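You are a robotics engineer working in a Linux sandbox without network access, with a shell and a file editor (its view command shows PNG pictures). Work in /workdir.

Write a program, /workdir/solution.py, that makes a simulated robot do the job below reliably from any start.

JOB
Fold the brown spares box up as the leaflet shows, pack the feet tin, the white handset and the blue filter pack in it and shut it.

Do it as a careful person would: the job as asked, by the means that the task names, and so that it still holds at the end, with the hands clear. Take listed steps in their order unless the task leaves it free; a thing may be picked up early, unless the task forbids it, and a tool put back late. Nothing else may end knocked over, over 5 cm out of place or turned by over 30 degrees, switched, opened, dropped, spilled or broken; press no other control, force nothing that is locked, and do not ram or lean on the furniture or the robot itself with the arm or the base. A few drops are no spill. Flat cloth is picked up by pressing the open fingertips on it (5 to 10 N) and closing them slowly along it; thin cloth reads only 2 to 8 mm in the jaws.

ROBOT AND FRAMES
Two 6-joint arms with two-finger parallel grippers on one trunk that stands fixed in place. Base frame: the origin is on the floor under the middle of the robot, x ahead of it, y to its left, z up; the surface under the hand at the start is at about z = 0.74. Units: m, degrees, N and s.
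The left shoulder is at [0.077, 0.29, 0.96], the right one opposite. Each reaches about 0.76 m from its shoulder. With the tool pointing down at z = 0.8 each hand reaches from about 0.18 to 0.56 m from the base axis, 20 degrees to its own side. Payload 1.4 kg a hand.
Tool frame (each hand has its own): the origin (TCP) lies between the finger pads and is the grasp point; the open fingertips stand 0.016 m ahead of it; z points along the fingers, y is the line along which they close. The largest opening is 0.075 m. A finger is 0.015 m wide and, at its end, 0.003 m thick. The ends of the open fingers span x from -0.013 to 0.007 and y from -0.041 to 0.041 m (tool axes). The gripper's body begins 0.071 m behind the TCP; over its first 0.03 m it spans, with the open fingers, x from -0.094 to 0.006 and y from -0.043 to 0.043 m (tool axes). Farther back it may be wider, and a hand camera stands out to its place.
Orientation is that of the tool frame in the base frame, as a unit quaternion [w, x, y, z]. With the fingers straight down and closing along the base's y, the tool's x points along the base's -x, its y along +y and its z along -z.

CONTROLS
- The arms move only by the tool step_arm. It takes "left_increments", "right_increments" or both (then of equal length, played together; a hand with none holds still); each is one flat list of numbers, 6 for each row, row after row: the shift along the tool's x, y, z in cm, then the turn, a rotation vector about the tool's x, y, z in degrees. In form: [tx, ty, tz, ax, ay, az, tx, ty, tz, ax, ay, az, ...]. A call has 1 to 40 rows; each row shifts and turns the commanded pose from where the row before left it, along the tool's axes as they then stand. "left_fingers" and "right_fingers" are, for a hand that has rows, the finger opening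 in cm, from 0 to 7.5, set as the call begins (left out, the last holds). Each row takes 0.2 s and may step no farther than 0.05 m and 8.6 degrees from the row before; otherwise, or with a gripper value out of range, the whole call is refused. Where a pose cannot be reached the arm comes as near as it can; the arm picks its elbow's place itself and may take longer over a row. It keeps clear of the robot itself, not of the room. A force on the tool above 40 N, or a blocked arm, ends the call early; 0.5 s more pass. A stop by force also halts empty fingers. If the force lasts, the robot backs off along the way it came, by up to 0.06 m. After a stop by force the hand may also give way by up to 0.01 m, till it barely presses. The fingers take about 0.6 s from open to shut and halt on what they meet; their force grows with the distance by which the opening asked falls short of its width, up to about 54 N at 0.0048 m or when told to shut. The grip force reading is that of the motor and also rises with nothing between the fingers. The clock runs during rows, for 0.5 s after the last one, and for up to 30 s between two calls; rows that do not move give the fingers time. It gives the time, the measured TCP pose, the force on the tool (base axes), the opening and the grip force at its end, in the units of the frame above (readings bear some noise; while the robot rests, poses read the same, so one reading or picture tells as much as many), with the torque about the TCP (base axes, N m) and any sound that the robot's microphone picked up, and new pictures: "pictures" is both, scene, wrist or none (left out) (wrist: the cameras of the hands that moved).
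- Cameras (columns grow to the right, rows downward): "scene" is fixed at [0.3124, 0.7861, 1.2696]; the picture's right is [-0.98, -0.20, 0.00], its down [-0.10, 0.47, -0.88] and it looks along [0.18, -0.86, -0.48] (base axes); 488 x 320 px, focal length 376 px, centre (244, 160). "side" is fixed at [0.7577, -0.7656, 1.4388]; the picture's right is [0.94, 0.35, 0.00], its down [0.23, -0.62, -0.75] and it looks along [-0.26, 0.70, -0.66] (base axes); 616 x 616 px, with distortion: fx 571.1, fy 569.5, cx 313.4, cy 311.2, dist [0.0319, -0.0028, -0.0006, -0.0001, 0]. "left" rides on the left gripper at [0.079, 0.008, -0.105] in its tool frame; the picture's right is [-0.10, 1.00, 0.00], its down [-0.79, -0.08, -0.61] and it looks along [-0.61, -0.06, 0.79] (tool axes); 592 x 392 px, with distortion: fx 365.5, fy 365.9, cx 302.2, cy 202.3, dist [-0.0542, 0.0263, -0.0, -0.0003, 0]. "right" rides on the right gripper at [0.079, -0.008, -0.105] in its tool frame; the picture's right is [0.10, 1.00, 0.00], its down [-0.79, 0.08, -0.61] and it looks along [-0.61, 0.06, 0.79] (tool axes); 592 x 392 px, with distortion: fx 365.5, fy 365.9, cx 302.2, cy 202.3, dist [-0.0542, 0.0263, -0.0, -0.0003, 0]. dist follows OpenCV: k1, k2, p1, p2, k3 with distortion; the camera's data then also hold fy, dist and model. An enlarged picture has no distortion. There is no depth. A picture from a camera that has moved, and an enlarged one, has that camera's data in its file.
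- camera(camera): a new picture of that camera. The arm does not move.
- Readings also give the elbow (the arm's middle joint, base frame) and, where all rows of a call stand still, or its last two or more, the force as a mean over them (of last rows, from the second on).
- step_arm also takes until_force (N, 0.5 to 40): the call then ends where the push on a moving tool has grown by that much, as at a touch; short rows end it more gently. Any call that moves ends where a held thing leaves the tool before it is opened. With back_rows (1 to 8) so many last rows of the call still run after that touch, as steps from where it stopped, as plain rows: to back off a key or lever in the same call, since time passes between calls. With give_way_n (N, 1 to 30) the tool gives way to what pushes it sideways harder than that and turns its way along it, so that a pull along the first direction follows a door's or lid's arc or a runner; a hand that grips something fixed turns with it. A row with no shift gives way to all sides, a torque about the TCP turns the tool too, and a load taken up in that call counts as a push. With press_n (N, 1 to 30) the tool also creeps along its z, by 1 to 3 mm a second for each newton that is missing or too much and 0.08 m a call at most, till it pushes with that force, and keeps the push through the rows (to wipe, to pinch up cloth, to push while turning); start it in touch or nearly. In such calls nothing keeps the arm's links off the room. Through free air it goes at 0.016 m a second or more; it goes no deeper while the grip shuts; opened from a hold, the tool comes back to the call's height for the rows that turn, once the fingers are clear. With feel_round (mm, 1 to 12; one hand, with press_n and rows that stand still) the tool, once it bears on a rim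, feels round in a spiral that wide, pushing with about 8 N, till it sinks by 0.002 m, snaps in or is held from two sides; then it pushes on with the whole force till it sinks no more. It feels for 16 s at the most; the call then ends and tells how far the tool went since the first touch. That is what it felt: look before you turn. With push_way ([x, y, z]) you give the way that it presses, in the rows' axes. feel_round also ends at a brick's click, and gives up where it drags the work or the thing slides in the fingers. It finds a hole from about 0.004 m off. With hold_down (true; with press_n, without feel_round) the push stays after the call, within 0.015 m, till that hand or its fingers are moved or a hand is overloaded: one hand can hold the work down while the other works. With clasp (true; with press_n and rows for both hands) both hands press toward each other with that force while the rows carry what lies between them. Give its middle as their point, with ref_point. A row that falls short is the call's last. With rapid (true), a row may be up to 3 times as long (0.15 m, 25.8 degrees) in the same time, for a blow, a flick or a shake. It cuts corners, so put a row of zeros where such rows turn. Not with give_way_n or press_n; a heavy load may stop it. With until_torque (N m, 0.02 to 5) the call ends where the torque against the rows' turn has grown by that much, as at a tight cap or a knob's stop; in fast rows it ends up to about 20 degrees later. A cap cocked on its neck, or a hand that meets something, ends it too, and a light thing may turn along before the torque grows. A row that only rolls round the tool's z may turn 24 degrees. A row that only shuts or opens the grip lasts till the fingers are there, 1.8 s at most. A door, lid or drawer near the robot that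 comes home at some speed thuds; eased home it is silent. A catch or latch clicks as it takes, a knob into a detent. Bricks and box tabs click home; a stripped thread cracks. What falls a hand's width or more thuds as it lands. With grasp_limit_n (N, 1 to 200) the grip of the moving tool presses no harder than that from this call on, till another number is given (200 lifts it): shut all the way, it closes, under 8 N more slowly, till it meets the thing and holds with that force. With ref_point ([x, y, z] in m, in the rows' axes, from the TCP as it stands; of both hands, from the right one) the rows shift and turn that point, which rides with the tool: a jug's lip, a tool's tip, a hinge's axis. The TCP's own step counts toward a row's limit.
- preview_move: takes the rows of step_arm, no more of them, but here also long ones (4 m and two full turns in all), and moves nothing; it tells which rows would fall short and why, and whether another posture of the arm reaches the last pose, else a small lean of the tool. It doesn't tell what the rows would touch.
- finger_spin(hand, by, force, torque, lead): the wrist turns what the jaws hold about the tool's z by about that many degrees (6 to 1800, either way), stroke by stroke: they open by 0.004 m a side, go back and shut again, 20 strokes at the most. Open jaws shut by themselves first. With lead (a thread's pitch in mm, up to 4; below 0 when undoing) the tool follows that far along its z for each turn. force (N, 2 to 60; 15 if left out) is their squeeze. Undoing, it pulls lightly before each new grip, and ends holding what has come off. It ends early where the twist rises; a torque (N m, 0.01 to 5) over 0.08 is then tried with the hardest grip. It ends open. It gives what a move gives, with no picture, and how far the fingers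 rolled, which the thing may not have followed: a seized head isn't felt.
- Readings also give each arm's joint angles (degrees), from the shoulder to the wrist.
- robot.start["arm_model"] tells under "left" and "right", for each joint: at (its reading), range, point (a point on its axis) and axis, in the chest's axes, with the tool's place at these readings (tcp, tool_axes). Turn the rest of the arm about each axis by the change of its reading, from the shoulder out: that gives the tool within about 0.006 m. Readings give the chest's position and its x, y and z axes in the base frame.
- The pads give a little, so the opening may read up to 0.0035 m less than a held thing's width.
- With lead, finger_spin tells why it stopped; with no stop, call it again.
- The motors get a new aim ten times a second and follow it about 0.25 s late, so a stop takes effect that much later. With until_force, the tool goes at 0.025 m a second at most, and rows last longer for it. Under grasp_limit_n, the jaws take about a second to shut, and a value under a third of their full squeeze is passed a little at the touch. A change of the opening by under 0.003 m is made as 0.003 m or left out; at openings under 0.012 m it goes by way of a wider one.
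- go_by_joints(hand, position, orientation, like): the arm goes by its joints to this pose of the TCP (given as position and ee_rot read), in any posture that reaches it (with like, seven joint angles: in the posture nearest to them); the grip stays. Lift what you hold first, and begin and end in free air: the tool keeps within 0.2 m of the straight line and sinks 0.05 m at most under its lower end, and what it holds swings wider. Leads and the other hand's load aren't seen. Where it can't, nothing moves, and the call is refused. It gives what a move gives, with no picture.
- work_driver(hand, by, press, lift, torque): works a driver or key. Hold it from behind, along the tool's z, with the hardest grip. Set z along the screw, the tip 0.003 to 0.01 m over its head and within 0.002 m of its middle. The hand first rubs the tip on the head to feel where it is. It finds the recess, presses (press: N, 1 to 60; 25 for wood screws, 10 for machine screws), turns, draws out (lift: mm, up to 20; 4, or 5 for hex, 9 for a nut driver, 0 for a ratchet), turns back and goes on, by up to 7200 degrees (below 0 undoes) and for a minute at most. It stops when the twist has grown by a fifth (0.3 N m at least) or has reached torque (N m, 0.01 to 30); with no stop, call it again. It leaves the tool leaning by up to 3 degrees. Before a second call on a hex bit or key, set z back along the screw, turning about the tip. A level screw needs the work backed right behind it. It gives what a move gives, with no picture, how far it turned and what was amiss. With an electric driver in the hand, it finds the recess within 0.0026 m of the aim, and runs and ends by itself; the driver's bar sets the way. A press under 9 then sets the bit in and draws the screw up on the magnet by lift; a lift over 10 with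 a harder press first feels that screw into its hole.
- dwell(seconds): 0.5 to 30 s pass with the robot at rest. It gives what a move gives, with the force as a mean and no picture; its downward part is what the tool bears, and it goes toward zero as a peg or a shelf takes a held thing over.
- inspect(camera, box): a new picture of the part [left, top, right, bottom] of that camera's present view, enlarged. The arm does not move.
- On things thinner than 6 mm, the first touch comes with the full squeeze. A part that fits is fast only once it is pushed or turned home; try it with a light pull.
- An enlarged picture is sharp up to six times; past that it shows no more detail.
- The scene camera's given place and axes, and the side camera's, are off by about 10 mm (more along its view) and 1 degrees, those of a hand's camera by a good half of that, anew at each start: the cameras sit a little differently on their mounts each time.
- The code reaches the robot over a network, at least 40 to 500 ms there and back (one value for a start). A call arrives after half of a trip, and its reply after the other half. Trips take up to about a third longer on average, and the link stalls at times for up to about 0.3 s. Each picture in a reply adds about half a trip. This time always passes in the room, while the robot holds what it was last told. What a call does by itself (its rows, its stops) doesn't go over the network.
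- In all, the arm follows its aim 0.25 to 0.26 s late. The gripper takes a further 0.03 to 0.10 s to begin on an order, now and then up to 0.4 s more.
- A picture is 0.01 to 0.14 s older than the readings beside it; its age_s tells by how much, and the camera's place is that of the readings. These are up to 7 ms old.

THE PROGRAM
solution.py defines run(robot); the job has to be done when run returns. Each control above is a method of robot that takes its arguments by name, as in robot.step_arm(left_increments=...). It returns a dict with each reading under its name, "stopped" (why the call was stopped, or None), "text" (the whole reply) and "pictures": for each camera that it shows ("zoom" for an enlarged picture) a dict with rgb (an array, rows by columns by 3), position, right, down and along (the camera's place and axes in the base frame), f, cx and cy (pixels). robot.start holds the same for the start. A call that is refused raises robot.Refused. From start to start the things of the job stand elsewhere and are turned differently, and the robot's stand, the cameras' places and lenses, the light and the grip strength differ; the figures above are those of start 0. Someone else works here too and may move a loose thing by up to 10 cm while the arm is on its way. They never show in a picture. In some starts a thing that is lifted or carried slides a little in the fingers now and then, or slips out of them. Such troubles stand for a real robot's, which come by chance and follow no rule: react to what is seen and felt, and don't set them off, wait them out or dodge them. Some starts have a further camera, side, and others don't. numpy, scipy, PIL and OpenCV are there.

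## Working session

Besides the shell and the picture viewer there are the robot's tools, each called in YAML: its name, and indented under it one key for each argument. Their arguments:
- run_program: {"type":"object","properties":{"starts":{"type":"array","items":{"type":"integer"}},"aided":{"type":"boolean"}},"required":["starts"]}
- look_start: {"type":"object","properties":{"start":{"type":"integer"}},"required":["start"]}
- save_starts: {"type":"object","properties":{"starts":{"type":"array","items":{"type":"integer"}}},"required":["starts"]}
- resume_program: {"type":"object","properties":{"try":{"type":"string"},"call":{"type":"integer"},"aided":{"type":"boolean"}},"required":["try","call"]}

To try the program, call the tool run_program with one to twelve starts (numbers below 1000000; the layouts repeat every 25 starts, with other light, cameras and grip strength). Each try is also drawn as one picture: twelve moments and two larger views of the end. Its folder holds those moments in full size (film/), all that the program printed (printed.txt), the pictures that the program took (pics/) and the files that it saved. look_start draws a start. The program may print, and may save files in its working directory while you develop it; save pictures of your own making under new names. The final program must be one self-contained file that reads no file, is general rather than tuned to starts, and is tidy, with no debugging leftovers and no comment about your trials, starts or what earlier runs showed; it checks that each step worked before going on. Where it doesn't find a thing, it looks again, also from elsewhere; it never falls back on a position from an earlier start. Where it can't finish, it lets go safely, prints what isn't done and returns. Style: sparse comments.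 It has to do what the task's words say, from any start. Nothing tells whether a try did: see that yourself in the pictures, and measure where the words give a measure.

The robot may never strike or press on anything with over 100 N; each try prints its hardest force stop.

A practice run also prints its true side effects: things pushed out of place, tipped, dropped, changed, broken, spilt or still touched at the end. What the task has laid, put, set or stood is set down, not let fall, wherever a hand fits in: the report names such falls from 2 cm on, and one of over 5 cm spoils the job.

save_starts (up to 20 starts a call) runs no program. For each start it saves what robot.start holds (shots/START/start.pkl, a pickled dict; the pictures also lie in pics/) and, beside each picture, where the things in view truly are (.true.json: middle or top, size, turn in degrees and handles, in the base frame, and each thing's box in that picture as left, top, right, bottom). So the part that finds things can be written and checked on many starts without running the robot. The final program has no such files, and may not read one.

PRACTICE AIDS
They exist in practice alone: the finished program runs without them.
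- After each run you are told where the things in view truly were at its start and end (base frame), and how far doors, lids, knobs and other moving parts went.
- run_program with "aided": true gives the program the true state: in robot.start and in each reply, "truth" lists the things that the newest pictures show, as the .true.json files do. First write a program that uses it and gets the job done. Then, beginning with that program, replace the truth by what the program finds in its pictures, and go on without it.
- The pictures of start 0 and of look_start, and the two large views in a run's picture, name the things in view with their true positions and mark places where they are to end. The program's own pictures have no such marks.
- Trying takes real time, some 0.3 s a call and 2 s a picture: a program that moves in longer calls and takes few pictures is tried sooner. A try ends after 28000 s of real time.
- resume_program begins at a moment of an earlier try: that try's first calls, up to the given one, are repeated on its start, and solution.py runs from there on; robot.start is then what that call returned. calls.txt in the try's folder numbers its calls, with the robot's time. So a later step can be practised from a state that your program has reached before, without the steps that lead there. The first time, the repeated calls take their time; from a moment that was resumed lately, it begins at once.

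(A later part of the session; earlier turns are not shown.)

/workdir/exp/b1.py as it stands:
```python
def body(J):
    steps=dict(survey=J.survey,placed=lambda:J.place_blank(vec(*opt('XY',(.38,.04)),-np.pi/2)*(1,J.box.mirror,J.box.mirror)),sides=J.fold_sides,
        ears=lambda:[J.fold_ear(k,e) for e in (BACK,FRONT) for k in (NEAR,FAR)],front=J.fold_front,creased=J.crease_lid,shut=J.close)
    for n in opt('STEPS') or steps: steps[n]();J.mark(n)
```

View /workdir/view/a.png

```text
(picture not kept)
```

```bash
cd /workdir && ls && wc -l src/* exp/dev.py exp/b1.py tools/*
```

```text
__pycache__
exp
old
pics
runs
shots
solution.py
src
start0
tools
view
   200 src/10_kin.py
   156 src/20_motion.py
   123 src/30_plan.py
   114 src/40_box.py
   250 src/50_sight.py
   156 src/55_table.py
   143 src/60_work.py
   319 src/70_fold.py
    55 src/80_job.py
    97 exp/dev.py
     4 exp/b1.py
     2 tools/build.sh
     6 tools/calls.py
    23 tools/cam.py
    34 tools/colfit.py
    45 tools/colfit2.py
    33 tools/design.py
     9 tools/dry.py
    22 tools/feas.py
    30 tools/fric.py
     2 tools/last.sh
    10 tools/layouts.py
    29 tools/lib.py
    15 tools/mont.py
    11 tools/old005.py
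    45 tools/pnp0.py
    40 tools/pnp1.py
    25 tools/pnp2.py
     4 tools/resume.py
   158 tools/sim.py
    11 tools/sweep.py
    20 tools/tfollow.py
     2 tools/tidy.sh
  2193 total
```

```bash
cd /workdir && cat src/10_kin.py src/20_motion.py
```

```text
from types import SimpleNamespace

import cv2
import numpy as np
from scipy.spatial.distance import cdist
from scipy.spatial.transform import Rotation

TABLE = 0.74
HANDS = {"left": 1, "right": -1}
UP = np.array([0.0, 0.0, 1.0])


class Failed(Exception):
    """A step of the job could not be done."""


class Hindered(Exception):
    """A move could not be made or was stopped; the step may be tried again."""


def vec(*values):
    return np.array(values, float)


def unit(v):
    return np.asarray(v, float) / (np.linalg.norm(v) + 1e-12)


def cross(a, b):
    return vec(a[1] * b[2] - a[2] * b[1], a[2] * b[0] - a[0] * b[2], a[0] * b[1] - a[1] * b[0])


def sind(degrees):
    return np.sin(np.radians(degrees))


def cosd(degrees):
    return np.cos(np.radians(degrees))


def polar(length, degrees):
    return length * vec(cosd(degrees), sind(degrees))


def bearing(v):
    return np.degrees(np.arctan2(v[1], v[0]))


def wrap(degrees, period=360.0):
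    return (degrees + period / 2) % period - period / 2


def rot(axis, angle):
    c, s = np.cos(angle), np.sin(angle)
    i, j = (axis + 1) % 3, (axis + 2) % 3
    R = np.eye(3)
    R[i, i] = R[j, j] = c
    R[j, i], R[i, j] = s, -s
    return R


def exp_rot(w):
    return cv2.Rodrigues(np.array(w, float))[0]


def log_rot(R):
    return Rotation.from_matrix(R).as_rotvec()


def between(a, b, t):
    """The pose a fraction t of the way from pose a to pose b."""
    return a[0] + (b[0] - a[0]) * t, a[1] @ exp_rot(log_rot(a[1].T @ b[1]) * t)


def raised(pose, height):
    return pose[0] + UP * height, pose[1]


# ---------------------------------------------------------------- arm model
# Poses are (point, axes); the point is the middle between the fingertips.

TIP = vec(0.001, 0.0, 0.016)
JOINT_LOW = np.radians([-140, -88, 16, -88, -88, -118])
JOINT_HIGH = np.radians([140, 118, 175, 88, 88, 118])
JOINT_AXES = (2, 1, 1, 1, 2, 0)
LINKS = np.array([[0.02, 0, 0], [0, 0, 0.264], [0.245, 0, 0.06], [0.0741, 0, 0], [0, 0, 0],
                  [0.1663 + TIP[2], 0, -0.044 - TIP[0]]])
FLANGE = np.array([[0, 0, 1.0], [0, 1, 0], [-1, 0, 0]])


def arm_base(hand):
    return vec(0.06, 0.3 * HANDS[hand], 0.96)


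def chain(hand, q):
    """Joint points, joint axes and the tool's pose."""
    p, R, points, axes = arm_base(hand), np.eye(3), [], []
    for axis, angle, link in zip(JOINT_AXES, q - vec(0, 0, np.pi / 2, 0, 0, 0), LINKS):
        points.append(p)
        axes.append(R[:, axis])
        R = R @ rot(axis, angle)
        p = p + R @ link
    return np.array(points), np.array(axes), p, R @ FLANGE


def solve_joints(hand, p, R):
    """Closed-form inverse of chain; toward what is out of reach the arm stretches."""
    wrist = p - R @ (TIP + (0.044, 0, 0.1663)) - arm_base(hand)
    turn = np.arctan2(wrist[1], wrist[0])
    local = rot(2, -turn) @ R @ FLANGE.T
    swing = np.arcsin(np.clip(local[1, 0], -1, 1))
    pitch = np.arctan2(-local[2, 0], local[0, 0])
    rest = rot(2, -swing) @ rot(1, -pitch) @ local
    r = np.hypot(wrist[0], wrist[1]) - LINKS[0, 0] - LINKS[3, 0] * np.cos(pitch)
    z = wrist[2] + LINKS[3, 0] * np.sin(pitch)
    upper, fore = LINKS[1, 2], np.linalg.norm(LINKS[2])
    c = (r * r + z * z - upper ** 2 - fore ** 2) / (2 * upper * fore)
    bend = np.arccos(np.clip(c, -1, 0.997))
    shoulder = np.arctan2(r, z) - np.arctan2(fore * np.sin(bend), upper + fore * np.cos(bend))
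    elbow = bend + np.arctan2(LINKS[2, 2], LINKS[2, 0])
    return vec(turn, shoulder, elbow, pitch - shoulder - elbow + np.pi / 2, swing,
               np.arctan2(rest[2, 1], rest[1, 1]))


def gravity_load(hand, q):
    P, A, _, R = chain(hand, q)
    masses = ((1.2, (P[1] + P[2]) / 2), (0.85, (P[2] + P[3]) / 2), (0.8, P[4]),
              (0.6, P[4] + 0.06 * R[:, 2]))
    load = np.zeros(6)
    for j in range(1, 5):
        lever = sum(m * (c - P[j]) for m, c in masses[j - 1:])
        load[j] = 9.81 * (A[j, 1] * lever[0] - A[j, 0] * lever[1])
    return load


def friction_band(hand, q):
    """How far each joint trails its command while it moves."""
    return np.radians(vec(0.35, 0.2 + 0.16 * abs(gravity_load(hand, q)[1]), 0.95, 1.2, 0.92, 0.97))


# Calibration: joint offsets, base shift, base tilt, camera shift, camera turn, sag, play.
ARM_SIGMA = np.r_[np.radians([1, 1, 1, 4, 4, 4]), [0.015] * 3, [0.012] * 2, [0.006] * 3,
                  [0.011] * 3, 0.5, 0.4]
SAG = np.radians([0, 0.05, 0.06, 0.45, 0.4, 0])
PLAY = np.radians([0.17, 0.1, 0.02, 0.06, 0.12, 0.06])


def true_pose(hand, q, cal, way=0.0):
    """The tool's pose for motor angles q; way is the direction each joint last moved in."""
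    load = gravity_load(hand, q) - vec(0, 9, 4.5, 0, 0, 0)
    _, _, p, R = chain(hand, q + cal[:6] + SAG * (1 + cal[17]) * load - PLAY * (1 + cal[18]) * way)
    tilt, centre = exp_rot((cal[9], cal[10], 0)), vec(0.35, 0.1 * HANDS[hand], 0.8)
    return centre + tilt @ (p - centre) + cal[6:9], tilt @ R


def motor_joints(hand, pose, cal):
    q = solve_joints(hand, pose[0] - cal[6:9], pose[1])
    for _ in range(2):
        q = np.clip(q, JOINT_LOW - 0.1, JOINT_HIGH + 0.1)
        (p, R), (true_p, true_R) = chain(hand, q)[2:], true_pose(hand, q - cal[:6], cal)
        q = solve_joints(hand, pose[0] + p - true_p, R @ true_R.T @ pose[1])
    return q - cal[:6]


def tool_axes(heading, lean=0.0, toward=0.0):
    """Fingers down with their flared side toward heading, then leant to point toward a bearing."""
    t = np.radians(toward)
    return (exp_rot(np.radians(lean) * vec(np.sin(t), -np.cos(t), 0))
            @ rot(2, np.radians(heading)) @ np.diag([-1.0, 1, -1]))


class Frame:
    """Level axes on the table, in mm and degrees; they may be mirrored."""

    def __init__(self, origin, ex, ey):
        self.origin, self.axes = origin, np.column_stack([ex, ey, UP])
        self.mirror = np.sign(cross(ex, ey)[2])

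    def at(self, x, y, z=0.0):
        return self.world(vec(x, y, z))

    def world(self, points):
        return self.origin + points @ self.axes.T / 1000

    def local(self, point):
        return 1000 * (point - self.origin) @ self.axes

    def sub(self, x, y, ex, ey):
        return Frame(self.at(x, y), self.axes[:, :2] @ ex, self.axes[:, :2] @ ey)

    def pose(self, x, y, z, heading, lean_x=0.0, lean_y=0.0, aside=0.0, push=(0, 0, 0), share=1.0):
        """Flared side toward heading, fingers pointing along x and y by the leans.

        With aside, the tool's middle lies that far from the point along the closing line, toward x.
        """
        heading, lean_x, lean_y = np.radians([heading, lean_x, lean_y])
        R = self.axes @ rot(1, -lean_x) @ rot(0, lean_y) @ rot(2, heading) * (-1, self.mirror, -1)
        shift = -np.sign(np.sin(heading)) * self.mirror * aside / 1000 * R[:, 1]
        force = self.axes @ push
        return self.at(x, y, z) + shift, R, np.r_[force, share * cross(force, shift)]


# ---------------------------------------------------------------- motion

STIFFNESS = vec(75, 75, 75, 20, 11, 11)
DROOP = np.radians([0, 0.12, 0.25, 0, 0, 0])
NO_PUSH = np.zeros(6)


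def joint_load(hand, q, push):
    """The joint torques that give a force and a torque at the fingertips."""
    points, axes, p, _ = chain(hand, q)
    return np.cross(axes, p - points) @ push[:3] + axes @ push[3:]


class Arms:
    """Moves both tools along true paths, leading each joint by its friction."""

    def __init__(self, robot):
        self.robot = robot
        self.reading = robot.start
        self.cal = {h: np.zeros(len(ARM_SIGMA)) for h in HANDS}
        self.command = {h: self.read_pose(h) for h in HANDS}
        self.way = {h: np.zeros(6) for h in HANDS}
        self.goal = {h: None for h in HANDS}
        self.aimed = {h: self.joints(h) for h in HANDS}
        self.leading = {h: np.zeros(6) for h in HANDS}
        self.adrift = set(HANDS)
        self.heard = ""

    def read_pose(self, hand):
        return chain(hand, self.joints(hand))[2:]

    def joints(self, hand):
        """The joint readings, refined by the finer position reading."""
        a = self.reading[hand + "_joint angles"]
        side = HANDS[hand]
        q = np.radians([-side * a[0], a[1], a[3], a[4], side * (a[5] - 90), -side * a[6]])
        points, axes, p, R = chain(hand, q)
        J = np.cross(axes, p - points)
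        return q + J @ np.linalg.solve(J.T @ J, self.reading[hand + "_position"] + R @ TIP - p)

    def pose(self, hand):
        q = self.joints(hand)
        if self.goal[hand]:
            q = q - SAG * joint_load(hand, q, self.goal[hand][2])
        return true_pose(hand, q, self.cal[hand], self.way[hand])

    def opening(self, hand):
        return 1000 * self.reading[hand + "_gripper_width"]

    def send(self, commands, insist=False, **options):
        """Plays equally long lists of commanded poses, split to fit the limits of a row."""
        rows = {h: [] for h in commands}
        ends = []
        last = {h: self.command[h] for h in commands}
        for i in range(len(next(iter(commands.values())))):
            parts = int(max(max(np.linalg.norm(c[i][0] - last[h][0]) / 0.045,
                                np.linalg.norm(log_rot(last[h][1].T @ c[i][1])) / 0.145)
                            for h, c in commands.items())) + 1
            first = dict(last)
            for k in range(1, parts + 1):
                for h, c in commands.items():
                    (p0, R0), (p, R) = last[h], between(first[h], c[i], k / parts)
                    shift = R0.T @ (p - R @ TIP - p0 + R0 @ TIP)
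                    rows[h].append(np.r_[100 * shift, np.degrees(log_rot(R0.T @ R))])
                    last[h] = (p, R)
                ends.append(dict(last))
        for i in range(0, len(ends), 40):
            before = {h: self.joints(h) for h in HANDS}
            call = {h + "_increments": np.ravel(r[i:i + 40]).tolist() for h, r in rows.items()}
            check = "" if insist else self.robot.preview_move(**call)["text"]
            if "fall short" in check:
                self.goal.update(dict.fromkeys(commands))
                raise Hindered(check)
            self.reading = self.robot.step_arm(**call, **options)
            self.heard += self.reading.get("heard") or ""
            self.command.update(ends[min(i + 40, len(ends)) - 1])
            for h in HANDS:
                self.way[h] = np.clip(self.way[h] + (self.joints(h) - before[h]) / PLAY, -1, 1)
                trail = solve_joints(h, *self.command[h]) - self.joints(h)
                sliding = np.abs(trail) > 0.6 * friction_band(h, self.joints(h))
                moved = np.abs(self.joints(h) - before[h]) > 0.003
                self.way[h] = np.where(sliding & moved, np.sign(trail), self.way[h])
            if self.reading["stopped"]:
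                self.command = {h: self.read_pose(h) for h in HANDS}
                self.goal = {h: None for h in HANDS}
                self.adrift = set(HANDS)
                raise Hindered(self.reading["stopped"])

    def lead(self, hand, pose, push):
        """The command that makes the soft joints reach a pose and push with a force."""
        q = motor_joints(hand, pose, self.cal[hand])
        nearest = true_pose(hand, np.clip(q, JOINT_LOW, JOINT_HIGH), self.cal[hand])
        if np.linalg.norm(nearest[0] - pose[0]) > 0.022:
            raise Hindered(f"a pose is out of the {hand} hand's reach")
        moving = np.abs(q - self.aimed[hand]) > 0.001
        self.leading[hand] = np.where(moving, np.sign(q - self.aimed[hand]), self.leading[hand])
        self.aimed[hand] = np.where(moving, q, self.aimed[hand])
        aim = (q + self.leading[hand] * (0.85 * friction_band(hand, q) + PLAY) - DROOP
               + joint_load(hand, q, push) * (1 / STIFFNESS + SAG))
        return chain(hand, np.clip(aim, JOINT_LOW + 0.03, JOINT_HIGH - 0.03))[2:]

    def anchor(self, hand):
        """At the start and after a stop the command is only roughly known; this sets it afresh."""
        p, R = self.command[hand]
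        try:
            self.reading = self.robot.go_by_joints(
                hand=hand, position=(p - R @ TIP).tolist(),
                orientation=np.roll(Rotation.from_matrix(R).as_quat(), 1).tolist(),
                like=list(self.reading[hand + "_joint angles"]))
        except self.robot.Refused:
            return
        self.adrift.discard(hand)

    def travel(self, goals, **options):
        """Goes through free air by the joints, so that no wrist turns past its limit."""
        paths = {}
        for h, goal in goals.items():
            if h in self.adrift:
                self.anchor(h)
            start = (self.goal[h] or self.pose(h))[:2]
            q0, q1 = (motor_joints(h, pose[:2], self.cal[h]) for pose in (start, goal))
            paths[h] = []
            for t in (0.2, 0.4, 0.6, 0.8):
                paths[h].append(true_pose(h, q0 + t * (q1 - q0), self.cal[h]))
            paths[h].append(goal)
        self.move(paths, step=0.04, turn=8, **options)

    def bear(self, hand, push, pose=None, **options):
        """Pushes from where the hand stands, or from a pose close by."""
        pose = (pose or self.pose(hand))[:2]
        self.goal[hand] = (*pose, self.goal[hand][2] if self.goal[hand] else NO_PUSH)
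        self.aimed[hand] = motor_joints(hand, pose, self.cal[hand])
        self.leading[hand] = np.zeros(6)
        self.move({hand: [(*pose, np.r_[push, 0, 0, 0][:6])]}, **options)

    def move(self, paths, step=0.03, turn=6.0, rest=1, fingers=None, **options):
        """Moves each hand through its waypoints (point, axes[, push]); the hands share the legs."""
        commands = {h: [] for h in paths}
        last = {h: self.goal[h] or (*self.pose(h), NO_PUSH) for h in paths}
        for i in range(max(len(w) for w in paths.values())):
            to = {h: (*w[min(i, len(w) - 1)], NO_PUSH)[:3] for h, w in paths.items()}
            n = int(max(max(np.linalg.norm(to[h][0] - last[h][0]) / step,
                            np.degrees(np.linalg.norm(log_rot(last[h][1].T @ to[h][1]))) / turn,
                            (np.linalg.norm(to[h][2][:3]) - np.linalg.norm(last[h][2][:3])) / 2.5)
                        for h in paths)) + 1
            for h in paths:
                for t in np.arange(1, n + 1) / n:
                    push = last[h][2] + t * (to[h][2] - last[h][2])
                    commands[h].append(self.lead(h, between(last[h], to[h], t), push))
            last = to
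        self.goal.update(last)
        options.update({h + "_fingers": float(np.clip(fingers, 0, 75)) / 10
                        for h in paths if fingers is not None})
        self.send({h: c + c[-1:] * rest for h, c in commands.items()}, **options)
```

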